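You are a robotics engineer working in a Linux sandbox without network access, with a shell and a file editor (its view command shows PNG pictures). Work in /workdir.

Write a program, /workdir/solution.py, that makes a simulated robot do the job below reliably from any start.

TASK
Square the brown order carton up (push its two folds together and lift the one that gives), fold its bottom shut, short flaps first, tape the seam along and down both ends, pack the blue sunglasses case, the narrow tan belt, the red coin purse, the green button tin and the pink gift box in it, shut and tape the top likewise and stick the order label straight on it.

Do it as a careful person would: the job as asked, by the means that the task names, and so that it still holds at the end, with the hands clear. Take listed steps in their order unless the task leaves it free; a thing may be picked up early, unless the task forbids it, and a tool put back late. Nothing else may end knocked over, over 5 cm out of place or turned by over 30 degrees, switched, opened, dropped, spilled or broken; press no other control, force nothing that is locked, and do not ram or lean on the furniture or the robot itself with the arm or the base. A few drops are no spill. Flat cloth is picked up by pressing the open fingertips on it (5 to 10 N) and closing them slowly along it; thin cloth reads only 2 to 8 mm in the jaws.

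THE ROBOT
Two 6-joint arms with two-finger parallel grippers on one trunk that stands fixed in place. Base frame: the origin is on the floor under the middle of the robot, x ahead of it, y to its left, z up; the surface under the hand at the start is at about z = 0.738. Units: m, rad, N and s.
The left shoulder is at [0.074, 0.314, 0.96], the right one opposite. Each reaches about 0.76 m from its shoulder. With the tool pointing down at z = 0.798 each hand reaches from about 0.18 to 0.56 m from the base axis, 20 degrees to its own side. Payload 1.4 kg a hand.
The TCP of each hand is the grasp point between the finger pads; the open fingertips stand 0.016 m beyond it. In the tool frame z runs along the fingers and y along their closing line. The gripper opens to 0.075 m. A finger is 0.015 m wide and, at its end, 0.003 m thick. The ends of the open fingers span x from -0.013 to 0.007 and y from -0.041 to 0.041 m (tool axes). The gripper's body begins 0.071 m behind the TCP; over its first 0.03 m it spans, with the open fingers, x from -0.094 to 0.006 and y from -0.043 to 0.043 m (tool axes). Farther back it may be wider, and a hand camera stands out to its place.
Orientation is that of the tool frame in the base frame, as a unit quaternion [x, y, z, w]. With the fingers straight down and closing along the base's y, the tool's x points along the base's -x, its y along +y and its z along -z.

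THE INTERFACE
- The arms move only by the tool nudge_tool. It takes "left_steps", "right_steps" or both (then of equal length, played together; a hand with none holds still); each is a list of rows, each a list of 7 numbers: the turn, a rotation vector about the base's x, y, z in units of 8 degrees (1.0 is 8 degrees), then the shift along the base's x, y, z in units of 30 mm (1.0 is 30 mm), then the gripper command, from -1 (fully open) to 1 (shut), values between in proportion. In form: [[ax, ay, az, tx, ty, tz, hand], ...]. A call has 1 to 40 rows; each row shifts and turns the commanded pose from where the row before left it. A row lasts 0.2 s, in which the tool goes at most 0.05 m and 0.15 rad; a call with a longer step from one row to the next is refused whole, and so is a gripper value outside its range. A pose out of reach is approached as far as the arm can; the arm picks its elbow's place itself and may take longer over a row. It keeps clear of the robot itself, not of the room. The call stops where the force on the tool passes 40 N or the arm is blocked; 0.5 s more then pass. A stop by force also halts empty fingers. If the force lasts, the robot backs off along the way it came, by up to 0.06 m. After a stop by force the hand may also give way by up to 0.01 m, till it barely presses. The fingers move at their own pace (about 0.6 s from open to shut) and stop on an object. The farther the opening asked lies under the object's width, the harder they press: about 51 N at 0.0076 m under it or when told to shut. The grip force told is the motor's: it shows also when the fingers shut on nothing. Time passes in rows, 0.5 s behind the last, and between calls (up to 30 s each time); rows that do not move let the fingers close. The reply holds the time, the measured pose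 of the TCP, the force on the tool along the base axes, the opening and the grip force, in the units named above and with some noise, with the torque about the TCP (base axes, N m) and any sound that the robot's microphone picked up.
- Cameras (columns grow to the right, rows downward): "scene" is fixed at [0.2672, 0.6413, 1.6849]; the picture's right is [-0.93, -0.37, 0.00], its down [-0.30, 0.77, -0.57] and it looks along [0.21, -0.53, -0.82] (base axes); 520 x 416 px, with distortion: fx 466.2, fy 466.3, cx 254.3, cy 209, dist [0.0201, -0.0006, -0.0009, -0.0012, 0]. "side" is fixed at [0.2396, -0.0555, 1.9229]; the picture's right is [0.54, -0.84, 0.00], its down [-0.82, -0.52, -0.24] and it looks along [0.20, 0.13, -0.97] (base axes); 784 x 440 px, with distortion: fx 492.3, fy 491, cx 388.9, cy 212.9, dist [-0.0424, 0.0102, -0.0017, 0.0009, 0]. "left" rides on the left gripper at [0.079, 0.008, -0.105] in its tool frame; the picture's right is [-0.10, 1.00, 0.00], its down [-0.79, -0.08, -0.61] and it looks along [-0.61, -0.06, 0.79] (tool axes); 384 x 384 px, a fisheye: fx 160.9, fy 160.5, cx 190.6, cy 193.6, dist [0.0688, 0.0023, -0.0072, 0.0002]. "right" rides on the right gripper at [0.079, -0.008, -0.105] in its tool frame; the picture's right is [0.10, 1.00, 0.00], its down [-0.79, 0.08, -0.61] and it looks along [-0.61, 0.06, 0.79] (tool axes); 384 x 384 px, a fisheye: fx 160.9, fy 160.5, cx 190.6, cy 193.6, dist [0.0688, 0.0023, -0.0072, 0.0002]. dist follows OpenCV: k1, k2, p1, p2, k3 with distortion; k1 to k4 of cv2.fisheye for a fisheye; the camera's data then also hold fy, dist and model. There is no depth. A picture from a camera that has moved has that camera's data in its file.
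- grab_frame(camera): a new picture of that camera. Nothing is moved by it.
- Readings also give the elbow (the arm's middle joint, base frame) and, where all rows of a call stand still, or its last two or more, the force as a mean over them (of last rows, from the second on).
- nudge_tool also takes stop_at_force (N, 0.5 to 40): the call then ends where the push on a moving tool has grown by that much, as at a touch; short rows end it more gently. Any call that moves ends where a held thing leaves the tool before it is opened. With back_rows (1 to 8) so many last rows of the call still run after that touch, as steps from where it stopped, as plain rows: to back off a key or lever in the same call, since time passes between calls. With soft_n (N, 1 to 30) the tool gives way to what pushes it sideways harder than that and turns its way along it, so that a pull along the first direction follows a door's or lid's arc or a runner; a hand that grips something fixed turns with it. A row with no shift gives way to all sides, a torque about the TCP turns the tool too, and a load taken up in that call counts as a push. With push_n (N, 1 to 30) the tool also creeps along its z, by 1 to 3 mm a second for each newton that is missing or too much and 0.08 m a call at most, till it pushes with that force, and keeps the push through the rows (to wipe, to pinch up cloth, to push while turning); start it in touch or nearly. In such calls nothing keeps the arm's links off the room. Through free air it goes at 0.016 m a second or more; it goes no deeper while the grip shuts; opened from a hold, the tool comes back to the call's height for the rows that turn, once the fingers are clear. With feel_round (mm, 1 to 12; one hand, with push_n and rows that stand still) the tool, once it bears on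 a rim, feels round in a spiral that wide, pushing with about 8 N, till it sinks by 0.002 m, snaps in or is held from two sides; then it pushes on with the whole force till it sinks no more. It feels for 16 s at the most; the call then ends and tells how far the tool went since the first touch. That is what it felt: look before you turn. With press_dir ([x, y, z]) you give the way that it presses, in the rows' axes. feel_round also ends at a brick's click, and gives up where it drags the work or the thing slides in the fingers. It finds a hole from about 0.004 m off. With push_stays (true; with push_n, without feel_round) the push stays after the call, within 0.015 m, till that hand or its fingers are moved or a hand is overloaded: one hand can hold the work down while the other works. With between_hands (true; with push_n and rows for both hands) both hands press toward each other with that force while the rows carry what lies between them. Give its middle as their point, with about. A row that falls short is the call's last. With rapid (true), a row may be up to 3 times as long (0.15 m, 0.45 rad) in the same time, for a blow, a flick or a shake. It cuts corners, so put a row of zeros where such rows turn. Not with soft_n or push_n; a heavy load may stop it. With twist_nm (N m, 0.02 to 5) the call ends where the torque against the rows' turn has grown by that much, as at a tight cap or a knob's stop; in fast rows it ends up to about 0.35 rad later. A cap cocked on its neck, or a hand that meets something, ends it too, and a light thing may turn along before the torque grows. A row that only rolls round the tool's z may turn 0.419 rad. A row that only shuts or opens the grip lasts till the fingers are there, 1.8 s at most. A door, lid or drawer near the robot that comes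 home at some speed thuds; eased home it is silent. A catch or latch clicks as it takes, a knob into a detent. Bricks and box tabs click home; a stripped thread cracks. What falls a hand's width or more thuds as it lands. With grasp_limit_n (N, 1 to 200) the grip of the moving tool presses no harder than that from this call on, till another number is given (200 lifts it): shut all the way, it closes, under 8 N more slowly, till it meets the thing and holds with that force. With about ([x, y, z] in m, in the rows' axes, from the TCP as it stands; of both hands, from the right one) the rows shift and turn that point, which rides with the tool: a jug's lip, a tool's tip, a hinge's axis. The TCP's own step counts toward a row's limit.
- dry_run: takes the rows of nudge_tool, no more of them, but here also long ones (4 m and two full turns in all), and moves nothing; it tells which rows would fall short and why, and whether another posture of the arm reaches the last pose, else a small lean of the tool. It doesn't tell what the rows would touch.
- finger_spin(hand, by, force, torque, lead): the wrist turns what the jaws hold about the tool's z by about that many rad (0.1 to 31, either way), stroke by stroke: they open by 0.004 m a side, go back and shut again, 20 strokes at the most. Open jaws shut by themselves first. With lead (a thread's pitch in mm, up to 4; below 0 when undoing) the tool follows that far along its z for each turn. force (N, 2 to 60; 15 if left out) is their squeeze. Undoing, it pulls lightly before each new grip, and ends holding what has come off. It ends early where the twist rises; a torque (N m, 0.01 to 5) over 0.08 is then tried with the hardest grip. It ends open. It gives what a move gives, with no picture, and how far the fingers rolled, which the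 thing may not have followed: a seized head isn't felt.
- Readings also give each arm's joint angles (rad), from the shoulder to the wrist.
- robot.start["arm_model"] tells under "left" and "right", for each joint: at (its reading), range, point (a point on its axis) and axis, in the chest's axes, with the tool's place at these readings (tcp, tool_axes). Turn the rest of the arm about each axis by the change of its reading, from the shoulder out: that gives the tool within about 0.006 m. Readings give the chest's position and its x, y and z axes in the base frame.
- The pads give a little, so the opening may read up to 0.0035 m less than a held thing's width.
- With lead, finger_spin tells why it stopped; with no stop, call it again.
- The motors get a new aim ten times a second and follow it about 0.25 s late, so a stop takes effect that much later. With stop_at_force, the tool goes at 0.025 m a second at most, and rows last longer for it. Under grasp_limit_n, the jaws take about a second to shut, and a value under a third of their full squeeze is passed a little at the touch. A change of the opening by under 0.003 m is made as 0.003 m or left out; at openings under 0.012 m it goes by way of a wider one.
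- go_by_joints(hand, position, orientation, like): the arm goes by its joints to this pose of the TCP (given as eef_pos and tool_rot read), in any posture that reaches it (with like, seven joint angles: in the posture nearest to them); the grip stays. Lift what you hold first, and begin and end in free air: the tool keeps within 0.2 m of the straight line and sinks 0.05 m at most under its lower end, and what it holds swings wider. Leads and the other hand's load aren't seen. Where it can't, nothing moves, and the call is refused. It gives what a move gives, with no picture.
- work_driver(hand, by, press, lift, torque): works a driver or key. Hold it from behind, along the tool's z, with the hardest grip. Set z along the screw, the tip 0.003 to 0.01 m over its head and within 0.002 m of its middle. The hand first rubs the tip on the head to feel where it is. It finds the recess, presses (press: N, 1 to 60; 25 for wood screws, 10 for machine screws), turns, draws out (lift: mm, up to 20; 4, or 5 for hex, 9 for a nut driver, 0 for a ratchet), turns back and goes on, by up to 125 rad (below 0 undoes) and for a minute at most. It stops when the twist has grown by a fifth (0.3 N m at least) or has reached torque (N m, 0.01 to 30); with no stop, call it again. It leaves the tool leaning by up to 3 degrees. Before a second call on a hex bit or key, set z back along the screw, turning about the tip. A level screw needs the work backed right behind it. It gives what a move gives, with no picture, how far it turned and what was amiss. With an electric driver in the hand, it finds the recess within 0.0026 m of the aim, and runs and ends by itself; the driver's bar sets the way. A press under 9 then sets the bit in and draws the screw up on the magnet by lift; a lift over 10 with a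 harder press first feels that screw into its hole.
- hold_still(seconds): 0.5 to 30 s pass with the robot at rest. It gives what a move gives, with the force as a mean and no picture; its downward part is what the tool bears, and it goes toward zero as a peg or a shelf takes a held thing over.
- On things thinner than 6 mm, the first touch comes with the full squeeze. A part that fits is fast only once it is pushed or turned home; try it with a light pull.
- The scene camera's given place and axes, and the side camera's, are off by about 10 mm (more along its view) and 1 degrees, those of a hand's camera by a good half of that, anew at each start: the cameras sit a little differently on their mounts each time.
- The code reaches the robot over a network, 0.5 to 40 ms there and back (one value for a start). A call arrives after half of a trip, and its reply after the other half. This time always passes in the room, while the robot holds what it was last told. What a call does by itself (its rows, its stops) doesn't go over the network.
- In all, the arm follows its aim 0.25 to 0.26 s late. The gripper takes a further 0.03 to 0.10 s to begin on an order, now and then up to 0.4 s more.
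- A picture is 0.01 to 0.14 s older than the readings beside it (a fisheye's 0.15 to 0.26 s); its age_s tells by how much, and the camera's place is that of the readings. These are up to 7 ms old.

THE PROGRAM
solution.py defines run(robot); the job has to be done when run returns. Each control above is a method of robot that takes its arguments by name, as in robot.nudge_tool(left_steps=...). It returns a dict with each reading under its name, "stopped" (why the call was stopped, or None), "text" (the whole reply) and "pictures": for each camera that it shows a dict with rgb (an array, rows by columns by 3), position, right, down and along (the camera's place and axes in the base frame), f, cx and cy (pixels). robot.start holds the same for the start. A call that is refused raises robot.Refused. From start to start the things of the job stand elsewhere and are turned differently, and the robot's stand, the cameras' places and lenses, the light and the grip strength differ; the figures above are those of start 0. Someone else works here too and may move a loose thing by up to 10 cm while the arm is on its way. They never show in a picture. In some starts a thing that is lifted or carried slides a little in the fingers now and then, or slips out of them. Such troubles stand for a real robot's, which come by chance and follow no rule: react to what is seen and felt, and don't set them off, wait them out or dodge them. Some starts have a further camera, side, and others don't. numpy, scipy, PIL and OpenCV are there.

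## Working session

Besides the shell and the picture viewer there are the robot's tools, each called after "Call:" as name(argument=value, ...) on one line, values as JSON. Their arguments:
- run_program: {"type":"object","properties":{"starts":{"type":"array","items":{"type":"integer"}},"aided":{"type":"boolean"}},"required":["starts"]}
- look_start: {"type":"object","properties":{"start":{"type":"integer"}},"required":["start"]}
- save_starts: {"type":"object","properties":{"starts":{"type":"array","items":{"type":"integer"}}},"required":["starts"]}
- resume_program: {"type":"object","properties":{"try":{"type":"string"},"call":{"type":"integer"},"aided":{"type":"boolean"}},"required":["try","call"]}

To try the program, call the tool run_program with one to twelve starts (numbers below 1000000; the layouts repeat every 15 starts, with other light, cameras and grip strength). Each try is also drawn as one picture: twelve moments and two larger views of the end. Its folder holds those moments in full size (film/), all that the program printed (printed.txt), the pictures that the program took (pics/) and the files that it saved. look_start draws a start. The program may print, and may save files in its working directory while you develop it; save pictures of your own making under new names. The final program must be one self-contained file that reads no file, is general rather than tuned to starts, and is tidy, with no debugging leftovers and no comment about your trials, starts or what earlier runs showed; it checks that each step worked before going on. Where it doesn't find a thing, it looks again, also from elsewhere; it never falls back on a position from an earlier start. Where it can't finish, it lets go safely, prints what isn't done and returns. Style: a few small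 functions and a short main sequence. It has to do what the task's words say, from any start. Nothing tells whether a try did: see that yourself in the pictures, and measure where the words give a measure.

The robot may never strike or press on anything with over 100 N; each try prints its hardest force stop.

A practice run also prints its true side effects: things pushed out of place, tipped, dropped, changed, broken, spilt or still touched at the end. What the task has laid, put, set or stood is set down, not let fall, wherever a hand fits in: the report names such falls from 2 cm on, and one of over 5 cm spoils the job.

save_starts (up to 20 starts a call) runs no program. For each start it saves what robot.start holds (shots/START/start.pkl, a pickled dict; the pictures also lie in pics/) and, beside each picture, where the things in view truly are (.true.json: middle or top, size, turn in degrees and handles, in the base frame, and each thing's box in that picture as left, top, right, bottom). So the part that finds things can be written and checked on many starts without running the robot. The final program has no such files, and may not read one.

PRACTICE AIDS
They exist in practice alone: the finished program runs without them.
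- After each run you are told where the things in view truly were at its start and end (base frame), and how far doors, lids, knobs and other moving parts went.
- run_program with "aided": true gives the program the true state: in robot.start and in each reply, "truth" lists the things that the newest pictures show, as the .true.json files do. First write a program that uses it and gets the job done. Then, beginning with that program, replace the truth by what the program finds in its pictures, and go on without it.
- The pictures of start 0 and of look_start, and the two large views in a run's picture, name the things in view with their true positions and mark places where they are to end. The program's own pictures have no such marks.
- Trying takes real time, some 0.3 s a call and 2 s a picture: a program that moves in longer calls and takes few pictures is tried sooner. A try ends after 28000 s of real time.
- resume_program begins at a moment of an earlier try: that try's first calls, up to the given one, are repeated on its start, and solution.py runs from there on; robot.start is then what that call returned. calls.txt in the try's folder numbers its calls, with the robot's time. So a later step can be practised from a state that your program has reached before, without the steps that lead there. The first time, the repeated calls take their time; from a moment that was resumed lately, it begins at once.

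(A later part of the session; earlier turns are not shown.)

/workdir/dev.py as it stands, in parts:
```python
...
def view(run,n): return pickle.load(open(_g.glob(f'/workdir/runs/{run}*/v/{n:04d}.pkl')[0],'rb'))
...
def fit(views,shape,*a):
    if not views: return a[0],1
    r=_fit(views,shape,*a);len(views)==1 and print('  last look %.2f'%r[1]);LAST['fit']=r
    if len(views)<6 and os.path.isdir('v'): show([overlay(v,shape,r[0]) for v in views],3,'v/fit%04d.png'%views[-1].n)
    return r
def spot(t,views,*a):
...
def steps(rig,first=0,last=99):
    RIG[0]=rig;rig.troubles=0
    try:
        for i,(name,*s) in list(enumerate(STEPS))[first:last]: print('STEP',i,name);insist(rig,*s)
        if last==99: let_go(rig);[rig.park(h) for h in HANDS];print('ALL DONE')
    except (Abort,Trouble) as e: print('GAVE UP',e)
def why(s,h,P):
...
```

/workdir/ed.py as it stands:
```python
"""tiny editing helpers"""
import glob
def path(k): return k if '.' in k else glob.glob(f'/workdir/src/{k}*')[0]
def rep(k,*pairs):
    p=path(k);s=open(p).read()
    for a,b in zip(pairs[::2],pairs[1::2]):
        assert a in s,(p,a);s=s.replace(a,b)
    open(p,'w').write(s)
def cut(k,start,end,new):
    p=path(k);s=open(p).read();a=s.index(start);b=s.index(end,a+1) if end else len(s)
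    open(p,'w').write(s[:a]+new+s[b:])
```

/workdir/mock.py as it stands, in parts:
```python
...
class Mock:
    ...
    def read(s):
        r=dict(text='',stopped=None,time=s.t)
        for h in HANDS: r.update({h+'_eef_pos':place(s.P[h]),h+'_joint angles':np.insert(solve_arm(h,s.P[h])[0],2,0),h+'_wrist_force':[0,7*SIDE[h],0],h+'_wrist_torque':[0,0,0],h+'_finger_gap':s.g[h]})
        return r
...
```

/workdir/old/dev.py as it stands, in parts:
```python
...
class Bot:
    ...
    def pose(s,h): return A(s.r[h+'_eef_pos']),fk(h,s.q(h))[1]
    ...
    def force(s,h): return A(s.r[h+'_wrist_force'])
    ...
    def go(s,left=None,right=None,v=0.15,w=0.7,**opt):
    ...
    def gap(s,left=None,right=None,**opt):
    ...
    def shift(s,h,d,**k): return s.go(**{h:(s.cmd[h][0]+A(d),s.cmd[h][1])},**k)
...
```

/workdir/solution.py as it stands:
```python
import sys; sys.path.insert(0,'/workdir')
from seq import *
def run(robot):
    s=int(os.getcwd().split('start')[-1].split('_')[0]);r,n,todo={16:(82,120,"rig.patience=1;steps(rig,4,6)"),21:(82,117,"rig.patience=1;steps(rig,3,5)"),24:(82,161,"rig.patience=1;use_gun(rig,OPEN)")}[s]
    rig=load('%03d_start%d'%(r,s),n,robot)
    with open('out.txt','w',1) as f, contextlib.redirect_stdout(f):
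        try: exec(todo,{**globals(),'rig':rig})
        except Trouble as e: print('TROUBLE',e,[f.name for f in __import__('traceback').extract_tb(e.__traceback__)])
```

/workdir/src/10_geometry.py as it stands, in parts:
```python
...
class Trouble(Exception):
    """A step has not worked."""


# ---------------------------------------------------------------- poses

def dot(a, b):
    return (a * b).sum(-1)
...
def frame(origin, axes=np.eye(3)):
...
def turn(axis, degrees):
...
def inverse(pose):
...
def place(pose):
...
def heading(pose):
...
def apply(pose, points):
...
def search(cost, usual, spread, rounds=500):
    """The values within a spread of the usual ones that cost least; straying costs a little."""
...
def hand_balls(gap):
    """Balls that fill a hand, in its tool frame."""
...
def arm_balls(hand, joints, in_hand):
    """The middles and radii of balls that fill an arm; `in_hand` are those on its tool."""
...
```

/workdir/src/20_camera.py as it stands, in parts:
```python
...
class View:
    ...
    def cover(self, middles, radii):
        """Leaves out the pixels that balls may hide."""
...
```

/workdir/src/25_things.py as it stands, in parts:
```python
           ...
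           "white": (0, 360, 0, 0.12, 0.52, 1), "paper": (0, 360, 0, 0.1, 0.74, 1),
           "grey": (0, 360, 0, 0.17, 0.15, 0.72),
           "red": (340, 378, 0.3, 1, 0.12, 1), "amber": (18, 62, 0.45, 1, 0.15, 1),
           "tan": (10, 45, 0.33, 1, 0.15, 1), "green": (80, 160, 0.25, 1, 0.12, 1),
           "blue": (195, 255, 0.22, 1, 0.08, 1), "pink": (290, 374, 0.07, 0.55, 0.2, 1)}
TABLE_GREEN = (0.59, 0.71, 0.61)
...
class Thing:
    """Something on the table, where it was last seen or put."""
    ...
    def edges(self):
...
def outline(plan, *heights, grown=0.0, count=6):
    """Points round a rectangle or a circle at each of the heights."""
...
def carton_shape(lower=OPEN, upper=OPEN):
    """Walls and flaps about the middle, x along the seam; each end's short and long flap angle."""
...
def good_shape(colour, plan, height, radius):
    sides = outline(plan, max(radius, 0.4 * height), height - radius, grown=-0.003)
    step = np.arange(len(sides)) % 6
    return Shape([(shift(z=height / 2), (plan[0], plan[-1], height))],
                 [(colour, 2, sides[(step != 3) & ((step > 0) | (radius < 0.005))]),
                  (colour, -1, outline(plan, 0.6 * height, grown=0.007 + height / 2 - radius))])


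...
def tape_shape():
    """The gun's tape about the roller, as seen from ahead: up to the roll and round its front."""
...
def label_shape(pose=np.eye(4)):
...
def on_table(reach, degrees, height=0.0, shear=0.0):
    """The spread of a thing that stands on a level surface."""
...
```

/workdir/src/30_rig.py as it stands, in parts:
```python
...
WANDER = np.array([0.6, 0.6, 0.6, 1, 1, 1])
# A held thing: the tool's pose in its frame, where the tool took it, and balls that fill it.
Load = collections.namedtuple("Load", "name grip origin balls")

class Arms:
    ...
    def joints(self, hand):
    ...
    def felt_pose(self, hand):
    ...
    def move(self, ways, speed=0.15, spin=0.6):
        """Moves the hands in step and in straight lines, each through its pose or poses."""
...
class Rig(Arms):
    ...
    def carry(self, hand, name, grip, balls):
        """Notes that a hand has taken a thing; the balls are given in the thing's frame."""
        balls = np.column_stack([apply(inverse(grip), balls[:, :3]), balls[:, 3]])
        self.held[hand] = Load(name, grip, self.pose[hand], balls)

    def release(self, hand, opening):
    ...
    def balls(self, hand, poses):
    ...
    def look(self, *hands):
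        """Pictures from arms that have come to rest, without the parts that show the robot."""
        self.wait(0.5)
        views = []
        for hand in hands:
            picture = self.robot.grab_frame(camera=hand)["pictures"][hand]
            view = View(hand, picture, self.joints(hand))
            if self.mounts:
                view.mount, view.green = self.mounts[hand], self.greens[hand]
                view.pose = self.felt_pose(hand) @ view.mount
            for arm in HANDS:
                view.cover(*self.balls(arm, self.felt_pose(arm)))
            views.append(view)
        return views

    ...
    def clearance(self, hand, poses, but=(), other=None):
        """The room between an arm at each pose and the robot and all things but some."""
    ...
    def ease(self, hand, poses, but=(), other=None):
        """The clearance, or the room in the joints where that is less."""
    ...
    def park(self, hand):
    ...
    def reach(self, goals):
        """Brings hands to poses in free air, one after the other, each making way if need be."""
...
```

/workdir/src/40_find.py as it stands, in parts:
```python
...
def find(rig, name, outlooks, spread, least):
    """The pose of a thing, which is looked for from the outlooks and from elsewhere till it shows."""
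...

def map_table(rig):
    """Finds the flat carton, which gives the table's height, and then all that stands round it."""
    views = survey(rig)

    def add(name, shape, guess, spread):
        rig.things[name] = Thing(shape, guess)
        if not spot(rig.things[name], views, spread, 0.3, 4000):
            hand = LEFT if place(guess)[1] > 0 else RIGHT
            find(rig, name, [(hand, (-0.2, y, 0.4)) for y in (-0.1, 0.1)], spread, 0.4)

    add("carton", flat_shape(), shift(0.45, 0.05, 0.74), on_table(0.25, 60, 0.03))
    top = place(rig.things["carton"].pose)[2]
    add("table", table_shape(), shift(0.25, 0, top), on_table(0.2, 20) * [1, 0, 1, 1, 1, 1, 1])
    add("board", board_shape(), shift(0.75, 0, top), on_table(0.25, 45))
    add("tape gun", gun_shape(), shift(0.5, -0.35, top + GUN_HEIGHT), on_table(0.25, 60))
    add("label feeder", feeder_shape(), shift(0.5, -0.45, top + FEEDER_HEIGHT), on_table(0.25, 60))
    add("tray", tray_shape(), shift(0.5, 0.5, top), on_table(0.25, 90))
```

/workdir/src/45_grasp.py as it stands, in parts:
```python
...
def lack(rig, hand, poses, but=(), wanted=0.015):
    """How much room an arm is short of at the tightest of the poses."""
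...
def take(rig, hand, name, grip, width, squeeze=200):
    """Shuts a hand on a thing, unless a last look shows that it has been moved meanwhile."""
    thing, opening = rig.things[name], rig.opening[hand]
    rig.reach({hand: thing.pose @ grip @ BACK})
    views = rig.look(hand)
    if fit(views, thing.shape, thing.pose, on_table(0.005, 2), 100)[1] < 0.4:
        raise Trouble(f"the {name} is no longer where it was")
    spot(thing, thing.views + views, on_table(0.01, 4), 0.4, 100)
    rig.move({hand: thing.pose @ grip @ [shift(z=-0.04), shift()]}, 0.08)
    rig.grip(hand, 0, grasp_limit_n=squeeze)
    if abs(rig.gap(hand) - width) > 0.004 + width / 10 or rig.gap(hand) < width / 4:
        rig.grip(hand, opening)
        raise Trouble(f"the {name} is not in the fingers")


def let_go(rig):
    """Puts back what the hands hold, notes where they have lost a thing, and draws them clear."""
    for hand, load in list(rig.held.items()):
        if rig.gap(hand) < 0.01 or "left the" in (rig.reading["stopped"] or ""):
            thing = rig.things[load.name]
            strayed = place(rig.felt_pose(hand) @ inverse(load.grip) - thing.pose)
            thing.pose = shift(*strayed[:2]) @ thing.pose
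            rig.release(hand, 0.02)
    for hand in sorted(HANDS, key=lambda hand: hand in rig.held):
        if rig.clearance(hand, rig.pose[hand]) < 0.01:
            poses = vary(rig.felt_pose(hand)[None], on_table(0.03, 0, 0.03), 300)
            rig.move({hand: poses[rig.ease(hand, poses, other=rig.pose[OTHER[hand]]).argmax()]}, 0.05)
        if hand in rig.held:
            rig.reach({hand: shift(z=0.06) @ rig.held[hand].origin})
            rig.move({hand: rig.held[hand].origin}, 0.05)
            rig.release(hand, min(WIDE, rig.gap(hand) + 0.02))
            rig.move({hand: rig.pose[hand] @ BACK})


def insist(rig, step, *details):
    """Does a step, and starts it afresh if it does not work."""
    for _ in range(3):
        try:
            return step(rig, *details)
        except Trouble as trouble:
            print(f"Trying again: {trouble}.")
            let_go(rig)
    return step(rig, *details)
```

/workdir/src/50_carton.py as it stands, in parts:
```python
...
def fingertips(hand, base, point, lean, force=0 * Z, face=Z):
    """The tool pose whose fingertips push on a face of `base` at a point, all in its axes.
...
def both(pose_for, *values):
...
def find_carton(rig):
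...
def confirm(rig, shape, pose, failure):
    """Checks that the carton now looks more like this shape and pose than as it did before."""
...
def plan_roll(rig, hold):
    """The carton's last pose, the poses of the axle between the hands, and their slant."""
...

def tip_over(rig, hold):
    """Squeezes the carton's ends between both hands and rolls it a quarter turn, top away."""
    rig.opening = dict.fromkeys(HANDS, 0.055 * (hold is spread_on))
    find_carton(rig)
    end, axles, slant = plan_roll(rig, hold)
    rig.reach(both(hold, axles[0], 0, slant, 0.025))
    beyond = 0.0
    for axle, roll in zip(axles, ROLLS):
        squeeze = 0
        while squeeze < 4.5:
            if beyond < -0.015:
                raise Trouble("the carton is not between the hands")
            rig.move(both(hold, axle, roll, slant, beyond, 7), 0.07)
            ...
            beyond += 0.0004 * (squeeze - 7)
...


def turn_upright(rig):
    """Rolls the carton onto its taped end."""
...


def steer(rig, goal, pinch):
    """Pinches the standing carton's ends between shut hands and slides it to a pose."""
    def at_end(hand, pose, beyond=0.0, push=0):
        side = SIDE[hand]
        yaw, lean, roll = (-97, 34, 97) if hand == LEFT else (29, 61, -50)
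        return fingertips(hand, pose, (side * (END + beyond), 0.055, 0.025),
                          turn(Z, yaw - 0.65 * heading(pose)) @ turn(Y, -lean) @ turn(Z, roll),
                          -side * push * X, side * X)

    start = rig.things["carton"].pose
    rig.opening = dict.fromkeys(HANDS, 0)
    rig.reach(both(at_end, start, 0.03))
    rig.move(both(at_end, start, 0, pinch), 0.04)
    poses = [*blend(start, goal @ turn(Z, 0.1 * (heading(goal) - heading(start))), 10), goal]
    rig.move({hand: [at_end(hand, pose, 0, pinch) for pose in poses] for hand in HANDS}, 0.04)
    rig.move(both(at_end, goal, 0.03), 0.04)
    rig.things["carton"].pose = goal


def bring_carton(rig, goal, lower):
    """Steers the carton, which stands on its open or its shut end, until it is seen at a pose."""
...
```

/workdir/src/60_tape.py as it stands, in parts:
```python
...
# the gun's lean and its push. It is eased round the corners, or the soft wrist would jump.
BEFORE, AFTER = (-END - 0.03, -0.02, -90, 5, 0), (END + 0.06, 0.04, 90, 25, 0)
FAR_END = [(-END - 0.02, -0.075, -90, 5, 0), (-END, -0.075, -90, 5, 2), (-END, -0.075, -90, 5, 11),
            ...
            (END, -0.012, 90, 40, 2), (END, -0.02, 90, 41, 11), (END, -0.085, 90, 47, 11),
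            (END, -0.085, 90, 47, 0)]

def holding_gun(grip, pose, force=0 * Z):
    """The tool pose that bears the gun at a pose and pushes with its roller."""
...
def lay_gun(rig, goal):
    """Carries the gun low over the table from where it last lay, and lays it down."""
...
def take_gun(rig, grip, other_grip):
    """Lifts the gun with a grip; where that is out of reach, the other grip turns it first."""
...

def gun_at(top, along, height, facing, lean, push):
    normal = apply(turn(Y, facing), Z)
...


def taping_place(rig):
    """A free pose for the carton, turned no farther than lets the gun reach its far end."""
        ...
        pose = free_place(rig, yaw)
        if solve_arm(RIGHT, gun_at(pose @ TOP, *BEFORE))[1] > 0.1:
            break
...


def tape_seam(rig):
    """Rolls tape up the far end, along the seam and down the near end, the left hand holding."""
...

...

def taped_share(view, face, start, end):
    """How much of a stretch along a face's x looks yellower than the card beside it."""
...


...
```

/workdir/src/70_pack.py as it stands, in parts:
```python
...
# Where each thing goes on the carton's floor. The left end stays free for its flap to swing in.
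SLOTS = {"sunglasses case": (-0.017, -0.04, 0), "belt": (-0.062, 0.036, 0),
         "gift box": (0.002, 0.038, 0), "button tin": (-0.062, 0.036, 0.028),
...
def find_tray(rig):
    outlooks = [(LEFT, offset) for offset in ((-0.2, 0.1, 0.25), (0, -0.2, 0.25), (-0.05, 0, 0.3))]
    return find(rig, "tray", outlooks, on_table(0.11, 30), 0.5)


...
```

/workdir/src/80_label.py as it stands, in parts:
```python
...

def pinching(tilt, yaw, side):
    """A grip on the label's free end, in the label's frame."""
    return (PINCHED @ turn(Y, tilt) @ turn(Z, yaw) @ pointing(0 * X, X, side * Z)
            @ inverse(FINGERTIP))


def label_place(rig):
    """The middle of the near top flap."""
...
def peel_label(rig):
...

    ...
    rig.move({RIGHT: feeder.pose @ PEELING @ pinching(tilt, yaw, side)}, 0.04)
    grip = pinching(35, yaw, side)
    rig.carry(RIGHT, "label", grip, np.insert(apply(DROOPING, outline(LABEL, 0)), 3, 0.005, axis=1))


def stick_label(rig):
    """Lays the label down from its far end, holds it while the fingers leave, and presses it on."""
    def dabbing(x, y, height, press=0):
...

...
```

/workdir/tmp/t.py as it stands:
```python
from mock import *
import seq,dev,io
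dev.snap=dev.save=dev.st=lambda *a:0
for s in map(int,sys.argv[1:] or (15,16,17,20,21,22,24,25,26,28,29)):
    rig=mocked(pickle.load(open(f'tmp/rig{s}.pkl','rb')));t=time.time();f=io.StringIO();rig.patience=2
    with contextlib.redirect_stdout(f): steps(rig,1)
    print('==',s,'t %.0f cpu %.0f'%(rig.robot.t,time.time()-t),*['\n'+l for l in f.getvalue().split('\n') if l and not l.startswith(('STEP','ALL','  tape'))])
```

```bash
cd /workdir && ./py - <<'E'
from ed import *
rep('25','"pink": (290, 374, 0.07, 0.55, 0.2, 1)}','"pink": (280, 374, 0.035, 0.55, 0.2, 1)}','''           "grey": (0, 360, 0, 0.17, 0.15, 0.72),
''','''           "grey": (0, 360, 0, 0.17, 0.15, 0.72), "scarlet": (340, 378, 0.53, 1, 0.1, 1),
''','''grown=0.007 + height / 2 - radius))])''','''grown=0.007 + height / 2 - radius))]
                 + (colour == "pink") * [("scarlet", -2, sides)])''')
rep('10','''    """A step has not worked."""
''','''    """A step has not worked."""


class Defeat(Exception):
    """A step has not worked in several attempts."""
''')
rep('30','''                view.cover(*self.balls(arm, self.felt_pose(arm)))''','''                view.cover(*arm_balls(arm, self.joints(arm) + self.offsets[arm], hand_balls(self.gap(arm))))''')
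rep('40','''def map_table''','''def recheck(rig, name, views):
    """Refines a thing's pose with further views, unless they show that it has been moved."""
    thing = rig.things[name]
    here = fit(views, thing.shape, thing.pose, on_table(0.008, 2), 100)[1]
    if here < max(0.35, fit(views, thing.shape, thing.pose, on_table(0.11, 25))[1] - 0.15):
        raise Trouble(f"the {name} is no longer where it was")
    spot(thing, thing.views + views, on_table(0.01, 4, shear=0.1 * (name == "carton")), 0.4, 300)


def map_table''')
cut('45','    views = rig.look(hand)','    rig.move({hand: thing.pose @ grip @ [','''    recheck(rig, name, rig.look(hand))
''')
cut('45','def let_go',None,'''def draw_clear(rig, hand):
    if rig.clearance(hand, rig.pose[hand]) < 0.01:
        poses = frame(RANDOM.uniform(-0.03, 0.03, (300, 3))) @ rig.felt_pose(hand)
        rig.move({hand: poses[rig.ease(hand, poses, other=rig.pose[OTHER[hand]]).argmax()]}, 0.05)


def let_go(rig, but=None):
    """Puts back what the hands hold, notes where they have lost a thing, and draws them clear."""
    for hand, load in list(rig.held.items()):
        if rig.gap(hand) < load.width - 0.008 or "left the" in (rig.reading["stopped"] or ""):
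            thing = rig.things[load.name]
            strayed = place(rig.felt_pose(hand) @ inverse(load.grip) - thing.pose)
            thing.pose = shift(*strayed[:2]) @ thing.pose
            rig.release(hand, 0.02)
    for hand in sorted(HANDS, key=lambda hand: hand in rig.held):
        draw_clear(rig, hand)
        if hand in rig.held and rig.held[hand].name != but:
            rig.reach({hand: shift(z=0.06) @ rig.held[hand].origin})
            rig.move({hand: rig.held[hand].origin}, 0.05)
            rig.release(hand, min(WIDE, rig.gap(hand) + 0.02))
            rig.move({hand: rig.pose[hand] @ BACK})


def insist(rig, step, *details):
    """Does a step, and starts it afresh if it does not work."""
    trouble = None
    for _ in range(4):
        try:
            if trouble:
                print(f"Trying again: {trouble}.")
                let_go(rig, but="label")
            return step(rig, *details)
        except Trouble as latest:
            trouble = latest
    raise Defeat(trouble)


''')
rep('30','''# A held thing: the tool's pose in its frame, where the tool took it, and balls that fill it.
Load = collections.namedtuple("Load", "name grip origin balls")''','''# A held thing: the tool's pose in its frame, where the tool took it, and balls that fill it.
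Load = collections.namedtuple("Load", "name width grip origin balls")''','Load(name, grip,','Load(name, self.gap(hand), grip,')
rep('90','except Trouble as trouble:','except Defeat as trouble:')
# rolling and steering
cut('50','def tip_over','def turn_upright','''def roll_between(rig, hold, axles, slant):
    """Carries the carton through the axles' poses with an even squeeze, as long as it is felt."""
    beyond = 0.0
    for axle, roll in zip(axles, ROLLS):
        squeeze = 0
        while squeeze < 4.5 and beyond > -0.015:
            rig.move(both(hold, axle, roll, slant, beyond, 7), 0.07)
            squeeze = (rig.force(LEFT) - rig.force(RIGHT))[1] / 2
            beyond += 0.0004 * (squeeze - 7)
        if squeeze < 4.5:
            break
    rig.move(both(hold, axle, roll, slant, 0.025), 0.04)


def tip_over(rig, hold):
    """Squeezes the carton's ends between both hands and rolls it a quarter turn, top away."""
    rig.opening = dict.fromkeys(HANDS, 0.055 * (hold is spread_on))
    find_carton(rig)
    end, axles, slant = plan_roll(rig, hold)
    rig.reach(both(hold, axles[0], 0, slant, 0.025))
    roll_between(rig, hold, axles, slant)
    confirm(rig, rig.things["carton"].shape, end, "the carton has not rolled over")


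''')
cut('50','def steer','    rig.move(both(at_end, start, 0, pinch)','''def steer(rig, goal, pinch):
    """Pinches the standing carton's ends between shut hands and slides it to a pose."""
    def at_end(hand, pose, beyond=0.0, push=0):
        side, (yaw, lean, roll) = SIDE[hand], postures[hand]
        return fingertips(hand, pose, (side * (END + beyond), 0.055, 0.025),
                          turn(Z, yaw - 0.65 * heading(pose)) @ turn(Y, -lean) @ turn(Z, roll),
                          -side * push * X, side * X)

    def crowding(hand, *posture):
        postures[hand] = posture
        return lack(rig, hand, [at_end(hand, pose, 0.03) for pose in (start, goal)], wanted=0.01)

    start, postures = rig.things["carton"].pose, {LEFT: (-97, 34, 97), RIGHT: (29, 61, -50)}
    rig.opening = dict.fromkeys(HANDS, 0)
    for hand in HANDS:
        postures[hand] = search(functools.partial(crowding, hand), postures[hand], (15, 15, 40), 100)
    rig.reach(both(at_end, start, 0.03))
''')
# taping
cut('60','def gun_at','def taping_place','''def gun_at(top, grip, along, height, facing, lean, push=0):
    normal = apply(turn(Y, facing), Z)
    gun = top @ frame((along, 0, height) + ROLLER_RADIUS * normal) @ turn(Y, lean) @ ON_ROLLER
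    return holding_gun(grip, gun, -push * top[:3, :3] @ normal)


''')
rep('60','gun_at(pose @ TOP, *BEFORE)','gun_at(pose @ TOP, SECOND_GRIP, *BEFORE)','BEFORE, AFTER = (-END - 0.03, -0.02, -90, 5, 0), (END + 0.06, 0.04, 90, 25, 0)','RAISED, BEFORE = (-END - 0.03, 0.05, -90, 22), (-END - 0.03, -0.02, -90, 5)','(END, -0.085, 90, 47, 0)]','(END, -0.085, 90, 47, 0), (END + 0.06, 0.04, 90, 25, 0)]')
cut('60','def tape_seam','def taped_share','''def sight_gun(rig):
    """Looks along the seam at the carton and the raised gun, which may have slid in the fingers."""
    top = rig.things["carton"].pose @ TOP
    rig.reach({RIGHT: gun_at(top, SECOND_GRIP, *RAISED)})
    tape = rig.things["tape"] = Thing(tape_shape(), rig.felt_pose(RIGHT) @ inverse(SECOND_GRIP) @ ROLLER)
    find(rig, "tape", [(LEFT, top[:3, :3] @ (0.3, 0, 0.1))], np.array([0, 0, 0.05, 0, 0.2, 0, 0]), 0.4)
    recheck(rig, "carton", tape.views)
    rig.held[RIGHT] = rig.held[RIGHT]._replace(grip=ROLLER @ inverse(tape.pose) @ rig.felt_pose(RIGHT))


def tape_seam(rig):
    """Rolls tape up the far end, along the seam and down the near end, the left hand holding."""
    def holding(height, press=0, push=0.0):
        x, y, yaw, sway, lean = hold
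        return fingertips(LEFT, top, (x, y, height), turn(Z, yaw) @ turn(X, sway) @ turn(Y, -lean),
                          (push, 0, -press))

    def crowding(*values):
        hold[:] = values
        return max(0, ROOMY - rig.ease(LEFT, holding(0.003), ["carton"], late).min())

    def roll(stations, held):
        """Keeps the roller on its track through the stations. Tells whether tape came off."""
        sounds = ""
        for along, height, facing, lean, push in stations:
            ways = {RIGHT: gun_at(top @ frame(trim), grip, along, height, facing, lean, push)}
            if held:
                ways[LEFT] = holding(0, 20, 0.45 * push * facing / 90)
            rig.move(ways, 0.04, 0.25)
            felt = place(inverse(top) @ rig.felt_pose(RIGHT) @ inverse(grip) @ ROLLER)
            trim[:] = np.clip(trim + 0.6 * (along * X - felt), -0.015, 0.015) * (not facing, 1, 0)
            sounds += str(rig.reading.get("heard"))
        return "rip" in sounds

    top, grip = rig.things["carton"].pose @ TOP, rig.held[RIGHT].grip
    trim, hold = np.zeros(3), [0.06, 0, 180, 0, 40]
    late = np.array([gun_at(top, grip, *station[:4]) for station in (MIDDLE[-1], *NEAR_END)])
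    rig.opening[LEFT] = WIDE
    rig.reach({LEFT: holding(0.075), RIGHT: gun_at(top, grip, *BEFORE)})
    rig.move({LEFT: [holding(0, 6), holding(0, 20)]}, 0.04)
    roll(FAR_END, True)
    rig.move({LEFT: [holding(0), holding(0) @ shift(z=-0.06)]}, 0.06)
    rig.opening[LEFT] = 0
    rig.park(LEFT)
    caught = roll(MIDDLE, False)
    hold[:] = search(crowding, (-0.03, -0.04, 150, -30, 30), (0.06, 0.02, 60, 20, 12))
    rig.go(LEFT, holding(0.06))
    rig.move({LEFT: [holding(0), holding(0, 20)]}, 0.05)
    roll(NEAR_END, True)
    rig.move({LEFT: [holding(0), holding(0.06)]}, 0.06)
    if not caught:
        raise Trouble("the tape has not caught")


def use_gun(rig, lower):
    """Fetches the gun, runs it over the carton and lays it down again."""
    bring_carton(rig, taping_place(rig), lower)
    take_gun(rig, SECOND_GRIP, FIRST_GRIP)
    raised = shift(z=0.06) @ rig.things["tape gun"].pose
    rig.move({RIGHT: holding_gun(SECOND_GRIP, raised)})
    sight_gun(rig)
    tape_seam(rig)
    rig.things["carton"].shape = carton_shape(lower, SHUT)
    rig.reach({RIGHT: holding_gun(rig.held[RIGHT].grip, raised)})
    lay_gun(rig, rig.things["tape gun"].pose)


''')
rep('70','(-0.017, -0.04','(-0.028, -0.04')
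cut('80','def stick_label',None,'''def dabbing(label, x, y, height, press=0):
    return fingertips(LEFT, label, (x, y, height), turn(Z, 200) @ turn(Y, -25), -press * Z)


def lay_label(rig):
    """Lays the label down from its far end, and holds it there while the fingers slip off it."""
    label, hovering, grip = rig.things["label"], label_place(rig) @ LAYING[0], rig.held[RIGHT].grip
    rig.reach({RIGHT: hovering @ grip})
    label.pose, rig.opening[LEFT] = hovering, 0
    grip = inverse(find(rig, "label", LABEL_OUTLOOKS, on_table(0.02, 12), 0.45)) @ hovering @ grip
    spot(rig.things["carton"], label.views, SHOVED, 0.55)
    label.pose = label_place(rig)
    rig.go(LEFT, dabbing(label.pose, 0.1, 0, 0.05))
    rig.move({RIGHT: label.pose @ LAYING @ grip}, 0.04)
    rig.move({LEFT: [dabbing(label.pose, 0.015, 0, 0.03), dabbing(label.pose, 0.015, 0, 0, 8)]}, 0.06)
    rig.release(RIGHT, 0.008)
    rig.move({RIGHT: label.pose @ LEAVING @ grip}, 0.025)
    rig.move({LEFT: dabbing(label.pose, 0.015, 0, 0.03)})


def stick_label(rig):
    """Presses the label on all over, and checks that it lies straight."""
    if RIGHT in rig.held:
        lay_label(rig)
    target = label_place(rig)
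    rig.things["label"] = Thing(label_shape(), target)
    spots = list(itertools.product(np.linspace(0.048, -0.048, 7), (0, -0.026, 0.026)))
    rig.reach({LEFT: dabbing(target, *spots[0], 0.03)})
    rig.move({LEFT: [dabbing(target, *spot, *step) for spot in spots
                     for step in ((0.015, 0), (0, 7), (0, 7), (0, 7), (0.015, 0), (0.015, 0))]})
    label = find(rig, "label", LABEL_OUTLOOKS, on_table(0.03, 20), 0.45)
    spot(rig.things["carton"], rig.things["label"].views, SHOVED, 0.55)
    if abs(heading(inverse(label_place(rig)) @ label)) > 8:
        raise Defeat("the label has stuck crooked")


''')
rep('80','\n\n\ndef pinching','''
LEAVING = shift([-0.04, -0.1], 0, [0.013, 0.063])
LABEL_OUTLOOKS = [(LEFT, (x, 0.14, 0.17)) for x in (-0.06, 0.06)]


def pinching''','on_table(0.11, 30), 0.5)','on_table(0.11, 30), 0.4)','''    grip = pinching(35, yaw, side)
    rig.carry(RIGHT, "label", grip, np.insert(apply(DROOPING, outline(LABEL, 0)), 3, 0.005, axis=1))''','''    label = rig.things["label"] = Thing(label_shape(DROOPING), feeder.pose)
    rig.carry(RIGHT, "label", pinching(35, yaw, side), np.insert(label.edges(), 3, 0.005, axis=1))''')
rep('dev.py','except (Abort,Trouble) as e','except (Abort,Trouble,Defeat) as e',"len(views)==1 and print('  last look %.2f'%r[1])","len(views)==1 and print('  [%.2f]'%r[1],end='')")
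E
./py tmp/t.py 15 16 17 20 21 > tmp/o1.txt & ./py tmp/t.py 22 24 25 26 28 29 > tmp/o2.txt; wait; grep -v short tmp/o1.txt tmp/o2.txt -h
```

```text
== 15 t 391 cpu 20 
TROUBLE 129 the tape has not caught ['use_gun', 'tape_seam'] 
Trying again: the tape has not caught. 
TROUBLE 171 the tape has not caught ['use_gun', 'tape_seam'] 
GAVE UP 
== 16 t 398 cpu 21 
TROUBLE 128 the tape has not caught ['use_gun', 'tape_seam'] 
Trying again: the tape has not caught. 
TROUBLE 170 the tape has not caught ['use_gun', 'tape_seam'] 
GAVE UP 
== 17 t 382 cpu 21 
TROUBLE 128 the tape has not caught ['use_gun', 'tape_seam'] 
Trying again: the tape has not caught. 
TROUBLE 170 the tape has not caught ['use_gun', 'tape_seam'] 
GAVE UP 
== 20 t 391 cpu 21 
!! reach ['move', 'square_up', 'logged'] right 1 2 -0.01 [0.468 0.744 0.738 1.543 1.653 0.468] 
TROUBLE 129 the tape has not caught ['use_gun', 'tape_seam'] 
Trying again: the tape has not caught. 
TROUBLE 171 the tape has not caught ['use_gun', 'tape_seam'] 
GAVE UP 
== 21 t 432 cpu 26 
TROUBLE 128 the tape has not caught ['use_gun', 'tape_seam'] 
Trying again: the tape has not caught. 
TROUBLE 177 the tape has not caught ['use_gun', 'tape_seam'] 
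GAVE UP 
== 22 t 387 cpu 20 
TROUBLE 128 the tape has not caught ['use_gun', 'tape_seam'] 
Trying again: the tape has not caught. 
TROUBLE 170 the tape has not caught ['use_gun', 'tape_seam'] 
GAVE UP 
== 24 t 390 cpu 21 
TROUBLE 128 the tape has not caught ['use_gun', 'tape_seam'] 
Trying again: the tape has not caught. 
TROUBLE 170 the tape has not caught ['use_gun', 'tape_seam'] 
GAVE UP 
== 25 t 391 cpu 20 
TROUBLE 128 the tape has not caught ['use_gun', 'tape_seam'] 
Trying again: the tape has not caught. 
TROUBLE 170 the tape has not caught ['use_gun', 'tape_seam'] 
GAVE UP 
== 26 t 393 cpu 22 
TROUBLE 128 the tape has not caught ['use_gun', 'tape_seam'] 
Trying again: the tape has not caught. 
TROUBLE 170 the tape has not caught ['use_gun', 'tape_seam'] 
GAVE UP 
== 28 t 396 cpu 22 
TROUBLE 128 the tape has not caught ['use_gun', 'tape_seam'] 
Trying again: the tape has not caught. 
TROUBLE 170 the tape has not caught ['use_gun', 'tape_seam'] 
GAVE UP 
== 29 t 396 cpu 22 
TROUBLE 128 the tape has not caught ['use_gun', 'tape_seam'] 
Trying again: the tape has not caught. 
TROUBLE 170 the tape has not caught ['use_gun', 'tape_seam'] 
GAVE UP 
```

```bash
cd /workdir && sed -i "s/r=dict(text='',stopped=None,time=s.t)/r=dict(text='',stopped=None,time=s.t,heard='rip')/" mock.py; ./py tmp/t.py 15 16 17 20 21 > tmp/o1.txt & ./py tmp/t.py 22 24 25 26 28 29 > tmp/o2.txt; wait; grep -v short tmp/o1.txt tmp/o2.txt -h;  ./gom.sh '{16:(82,120,"rig.patience=1;steps(rig,4,6)"),21:(82,117,"rig.patience=1;steps(rig,3,5)"),24:(82,161,"rig.patience=1;steps(rig,5,6)")}'
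```

```text
== 15 t 945 cpu 74 
!! near ['move', 'roll', 'tape_seam'] right 5 6 -0.002 body/board 
!! near ['move', 'roll', 'tape_seam'] right 0 20 0.003 body/board
== 16 t 951 cpu 76 
== 17 t 917 cpu 75 
!! near ['move', 'roll', 'tape_seam'] right 5 6 -0.003 body/board
== 20 t 915 cpu 79 
!! reach ['move', 'square_up', 'logged'] right 1 2 0.01 [0.467 0.737 0.751 1.529 1.652 0.467] 
== 21 t 979 cpu 81 
== 22 t 943 cpu 73 
== 24 t 964 cpu 73 
!! near ['move', 'roll', 'tape_seam'] right 5 6 -0.0 body/board
== 25 t 931 cpu 77 
== 26 t 978 cpu 81 
== 28 t 985 cpu 80 
== 29 t 932 cpu 75 
!! near ['move', 'roll', 'tape_seam'] right 5 6 0.003 body/board
```

Call:
resume_program(try="082_start16", call=120, aided=true)

```text
start 16: the program ran to its end; ended at 313 s after 38 calls; force stops 0; side effects: none; picture: runs/085_start16/film.png
truly, at the start (base frame, m): blue sunglasses case middle [0.58, 0.314, 0.77], turned 55.0 degrees; brown order carton inside top [0.42, 0.014, 0.838], turned -122.0 degrees; narrow tan belt middle [0.485, 0.326, 0.767], turned 52.0 degrees; red coin purse middle [0.672, 0.293, 0.765], turned 57.0 degrees; green button tin middle [0.547, 0.404, 0.765], turned 72.0 degrees; pink gift box middle [0.614, 0.218, 0.769], turned 46.0 degrees; order label middle [0.454, -0.646, 0.825], turned -74.0 degrees; brown order carton back bottom flap middle [0.288, -0.104, 0.761], turned to 0.0 degrees (shut 90.0, open 0.0); brown order carton right bottom flap middle [0.273, -0.136, 0.754], turned to -0.0 degrees (shut 90.0, open 0.0); brown order carton back wall middle [0.368, -0.154, 0.761], turned to 178.0 degrees (shut 90.0, open 0.0); brown order carton front bottom flap middle [0.378, 0.04, 0.751], turned to 0.0 degrees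 (shut 90.0, open 0.0); brown order carton left bottom flap middle [0.4, 0.068, 0.758], turned to 0.0 degrees (shut 90.0, open 0.0); brown order carton back top flap middle [0.447, -0.203, 0.761], turned to 0.0 degrees (shut 90.0, open 0.0); brown order carton left wall middle [0.476, 0.02, 0.758], turned to 2.0 degrees (shut 90.0, open 0.0); brown order carton front top flap middle [0.537, -0.059, 0.751], turned to 0.0 degrees (shut 90.0, open 0.0); brown order carton left top flap middle [0.552, -0.027, 0.758], turned to 0.0 degrees (shut 90.0, open 0.0)
truly, at the end (base frame, m): brown order carton middle [0.437, 0.004, 0.886], turned -22.0 degrees; blue sunglasses case middle [0.58, 0.314, 0.77], turned 55.0 degrees; brown order carton inside top [0.47, 0.084, 0.93], turned -22.0 degrees; narrow tan belt middle [0.485, 0.326, 0.767], turned 52.0 degrees; red coin purse middle [0.672, 0.293, 0.765], turned 57.0 degrees; green button tin middle [0.547, 0.404, 0.765], turned 72.0 degrees; pink gift box middle [0.614, 0.218, 0.769], turned 46.0 degrees; order label middle [0.454, -0.646, 0.825], turned -74.0 degrees; brown order carton front bottom flap middle [0.438, 0.006, 0.98], turned to 2.2 degrees (shut 90.0, open 0.0); brown order carton back bottom flap middle [0.498, 0.136, 0.969], turned to 40.9 degrees (shut 90.0, open 0.0); brown order carton left bottom flap middle [0.4, 0.112, 0.93], turned to 94.0 degrees (shut 90.0, open 0.0); brown order carton right bottom flap middle [0.547, 0.055, 0.931], turned to 92.3 degrees (shut 90.0, open 0.0); brown order carton back wall middle [0.509, 0.162, 0.886], turned to 92.3 degrees (shut 90.0, open 0.0); brown order carton left wall middle [0.361, 0.13, 0.886], turned to 87.7 degrees (shut 90.0, open 0.0); brown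 order carton right wall middle [0.586, 0.037, 0.886], turned to 87.7 degrees (shut 90.0, open 0.0); brown order carton front top flap middle [0.436, 0.001, 0.792], turned to -4.6 degrees (shut 90.0, open 0.0)
truly, parts that move: brown order carton back bottom flap turns from 90 (shut) to 0 (open) degrees: 0 at the start, 0 to 70.9 on the way, 40.9 at the end; brown order carton right bottom flap turns from 90 (shut) to 0 (open) degrees: -0 at the start, -0 to 92.5 on the way, 92.3 at the end; brown order carton back wall turns from 90 (shut) to 0 (open) degrees: 178 at the start, 89.4 to 178 on the way, 92.3 at the end; brown order carton front bottom flap turns from 90 (shut) to 0 (open) degrees: 0 at the start, 0 to 11.5 on the way, 2.2 at the end; brown order carton left bottom flap turns from 90 (shut) to 0 (open) degrees: 0 at the start, 0 to 94.2 on the way, 94 at the end; brown order carton back top flap turns from 90 (shut) to 0 (open) degrees: 0 at the start, 0 to 0.8 on the way, 0.8 at the end; brown order carton left wall turns from 90 (shut) to 0 (open) degrees: 2 at the start, 2 to 90.7 on the way, 87.7 at the end; brown order carton front top flap turns from 90 (shut) to 0 (open) degrees: 0 at the start, -16.7 to 0 on the way, -4.6 at the end
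```

Call:
resume_program(try="082_start24", call=161, aided=true)

```text
start 24: the program ran to its end; ended at 508 s after 116 calls; force stops 0; side effects: none; picture: runs/086_start24/film.png
truly, at the start (base frame, m): brown order carton middle [0.434, 0.182, 0.743], turned -58.0 degrees; blue sunglasses case middle [0.631, 0.539, 0.762], turned -95.0 degrees; brown order carton inside top [0.397, 0.158, 0.83], turned -58.0 degrees; narrow tan belt middle [0.719, 0.577, 0.759], turned -98.0 degrees; red coin purse middle [0.54, 0.512, 0.757], turned -93.0 degrees; green button tin middle [0.705, 0.478, 0.757], turned -78.0 degrees; pink gift box middle [0.554, 0.606, 0.76], turned -104.0 degrees; order label middle [0.37, -0.442, 0.816], turned -81.0 degrees; brown order carton front bottom flap middle [0.355, 0.132, 0.743], turned to 0.0 degrees (shut 90.0, open 0.0); brown order carton left bottom flap middle [0.339, 0.164, 0.75], turned to 0.0 degrees (shut 90.0, open 0.0); brown order carton back bottom flap middle [0.446, -0.011, 0.753], turned to 0.0 degrees (shut 90.0, open 0.0); brown order carton left wall middle [0.415, 0.212, 0.75], turned to 2.0 degrees (shut 90.0, open 0.0); brown order carton back wall middle [0.525, 0.039, 0.753], turned to 178.0 degrees (shut 90.0, open 0.0); brown order carton left top flap middle [0.492, 0.26, 0.75], turned to 0.0 degrees (shut 90.0, open 0.0); brown order carton front top flap middle [0.514, 0.232, 0.743], turned to 0.0 degrees (shut 90.0, open 0.0); brown order carton back top flap middle [0.604, 0.089, 0.753], turned to 0.0 degrees (shut 90.0, open 0.0)
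truly, at the end (base frame, m): brown order carton middle [0.365, 0.018, 0.878], turned -90.0 degrees; blue sunglasses case middle [0.631, 0.539, 0.762], turned -95.0 degrees; brown order carton inside top [0.451, 0.018, 0.922], turned -90.0 degrees; narrow tan belt middle [0.719, 0.577, 0.759], turned -98.0 degrees; red coin purse middle [0.54, 0.512, 0.757], turned -93.0 degrees; green button tin middle [0.705, 0.478, 0.757], turned -78.0 degrees; pink gift box middle [0.554, 0.606, 0.76], turned -104.0 degrees; order label middle [0.37, -0.442, 0.816], turned -81.0 degrees; brown order carton left wall middle [0.451, 0.137, 0.878], turned to 87.8 degrees (shut 90.0, open 0.0); brown order carton right wall middle [0.451, -0.107, 0.878], turned to 87.8 degrees (shut 90.0, open 0.0); brown order carton left bottom flap middle [0.45, 0.093, 0.925], turned to 90.0 degrees (shut 90.0, open 0.0); brown order carton right bottom flap middle [0.453, -0.064, 0.925], turned to 90.0 degrees (shut 90.0, open 0.0); brown order carton left top flap middle [0.451, 0.137, 0.788], turned to -0.0 degrees (shut 90.0, open 0.0); brown order carton back bottom flap middle [0.495, 0.011, 0.928], turned to 90.3 degrees (shut 90.0, open 0.0); brown order carton right top flap middle [0.451, -0.107, 0.788], turned to -0.0 degrees (shut 90.0, open 0.0); brown order carton front bottom flap middle [0.408, 0.018, 0.928], turned to 90.2 degrees (shut 90.0, open 0.0)
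truly, parts that move: brown order carton front bottom flap turns from 90 (shut) to 0 (open) degrees: 0 at the start, 0 to 90.3 on the way, 90.2 at the end; brown order carton left bottom flap turns from 90 (shut) to 0 (open) degrees: 0 at the start, 0 to 90 on the way, 90 at the end; brown order carton back bottom flap turns from 90 (shut) to 0 (open) degrees: 0 at the start, 0 to 90.3 on the way, 90.3 at the end; brown order carton left wall turns from 90 (shut) to 0 (open) degrees: 2 at the start, 2 to 87.8 on the way, 87.8 at the end; brown order carton back wall turns from 90 (shut) to 0 (open) degrees: 178 at the start, 92.2 to 178 on the way, 92.2 at the end; brown order carton left top flap turns from 90 (shut) to 0 (open) degrees: 0 at the start, 0 to 0 on the way, -0 at the end; brown order carton front top flap turns from 90 (shut) to 0 (open) degrees: 0 at the start, -0.3 to 1.6 on the way, 0.6 at the end; brown order carton back top flap turns from 90 (shut) to 0 (open) degrees: 0 at the start, -0.6 to 0.1 on the way, -0.6 at the end
```

```bash
cd /workdir && cat runs/08[56]*/out.txt | grep -v heard | cut -c1-170
```

```text
CK 120 t=216
STEP 4 folding the long bottom flaps
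  see 126 carton 0.78  [0.405 0.011] 90 skew -1 moved 1 err [-1  0 -1] [-0.  -0.   0.8]
  see 137 carton 0.66  [0.437 0.013] 152 skew -1 moved 7 err [ 0  1 -1] [0.  0.  0.3]
  see 148 carton 0.71  [0.44  0.022] 160 skew 3 moved 2 err [ 1  1 -1] [0.  0.  2.7]
  short [11, 45]
TROUBLE 157 a flap has not gone down ['fold_long_flaps', 'crease']
157   state L[-1  0 -2] R[ 1  0 -1] | bbf=40 fbf=2 ftf=-4 lbf=94 lw=87 rbf=92 [0.437, 0.004, 0.886] -22.0 90 
GAVE UP 
CK 161 t=306
STEP 5 taping the bottom
  see 167 carton 0.73  [0.44  0.014] 160 skew 2 moved 2 err [ 0  1 -1] [0. 0. 3.]
  see 173 tape gun 0.82  [ 0.42  -0.276] -4  moved 6 err [-6 -6  0] [0.  0.  0.8]
  [0.77]  [0.77]  see 176 tape gun 0.79  [ 0.421 -0.276] -4  moved 1 err [-5 -5  0] [0.  0.  0.4]
  see 189 tape gun 0.86  [ 0.459 -0.268] -54  moved 4 err [-6  1  0] [ 0.   0.  -1.9]
  [0.95]  [0.95]  see 192 tape gun 0.88  [ 0.46  -0.267] -53  moved 2 err [-5  3  0] [ 0.   0.  -0.7]
  [0.64]  see 200 tape 0.64  [ 0.594 -0.042] -32  moved 2 
  [0.54]  [0.44]  see 200 carton 0.69  [0.439 0.014] 160 skew 2 moved 0 err [-1  1 -1] [0.  0.  2.8]
232 DONE use_gun L[ 4 -1  0] R[ 1  0 -1] | bbf=90 fbf=90 lbf=90 rbf=90 [0.412, -0.07, 0.878] -23.0 90 
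CK 232 t=439
  see 238 tape gun 0.83  [ 0.448 -0.271] -54  moved 13 err [-6 -3  0] [ 0.  0. -2.]
  [0.78]  [0.78]  see 241 tape gun 0.80  [ 0.448 -0.27 ] -53  moved 1 err [-6 -2  0] [ 0.   0.  -1.5]
  see 254 tape gun 0.83  [ 0.419 -0.274] -3  moved 2 err [-5 -5  0] [0.  0.  0.5]
254 DONE return_gun L[3 0 1] R[-1 -2  0] | bbf=90 fbf=90 lbf=90 lw=87 rbf=90 [0.412, -0.07, 0.878] -23.0 90 
CK 254 t=468
  see 260 carton 0.87  [0.44  0.011] 159 skew 2 moved 3 err [ 1  1 -1] [0.  0.  1.7]
  see 271 carton 0.72  [0.44  0.014] 89 skew 0 moved 6 
271 DONE bring_carton L[-1 -2  1] R[-1  1 -1] | bbf=90 fbf=90 lbf=90 lw=87 rbf=90 [0.365, 0.018, 0.878] -90.0 90 
CK 271 t=502
  tape [1.   1.   0.79 1.  ]
277 DONE tape_shut L[-1  0  0] R[ 2 -1  0] | bbf=90 fbf=90 lbf=90 lw=87 rbf=90 [0.365, 0.018, 0.878] -90.0 90 
CK 277 t=508
```

```bash
cd /workdir && ./py tmp/l.py 085_start16 149 157; ./py mont.py -c 2 -h 700 runs/086*/v/0200.png runs/086*/v/fit0200.png
```

```text
149 L[7 -126 33] F[1 1 -1] R[-56 164 122] F[-1 0 0] lbf=94 lw=87 rbf=92 | C [1 -1 1] [0 0 -1]
150 L[7 -126 32] F[1 0 0] R[-4 123 61] F[-1 -2 1] lbf=94 lw=87 rbf=92 | C [1 -1 1] [0 0 -1]
151 L[-4 -116 33] F[3 -6 1] R[5 50 -8] F[0 9 13] bbf=12 fbf=11 ftf=-5 lbf=94 lw=87 rbf=92 | C [-7 -35 1] [0 0 -2]
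152 L[-4 -116 32] F[4 -8 2] R[6 49 -14] F[-1 9 22] bbf=12 fbf=11 ftf=-6 lbf=94 lw=87 rbf=92 | C [-7 -37 1] [0 0 -2]
153 L[3 -134 59] F[2 -1 -1] R[4 38 -13] F[1 5 17] bbf=4 fbf=9 ftf=-16 lbf=94 lw=88 rbf=92 | C [-6 -49 0] [1 -1 -2]
154 L[10 -26 0] F[-1 1 6] R[12 53 -28] F[0 0 1] bbf=70 ftf=-5 lbf=94 lw=87 rbf=92 | C [-7 -65 1] [0 0 -2]
156 L[2 -46 42] F[-1 -1 -1] R[-3 37 39] F[-1 -3 0] bbf=40 ftf=-4 lbf=94 lw=87 rbf=92 | C [-8 -67 1] [0 0 -2]
157 L[2 -66 66] F[0 1 -2] R[-3 56 61] F[0 -1 -1] bbf=40 ftf=-4 lbf=94 lw=87 rbf=92 | C [-8 -67 1] [0 0 -2]
```

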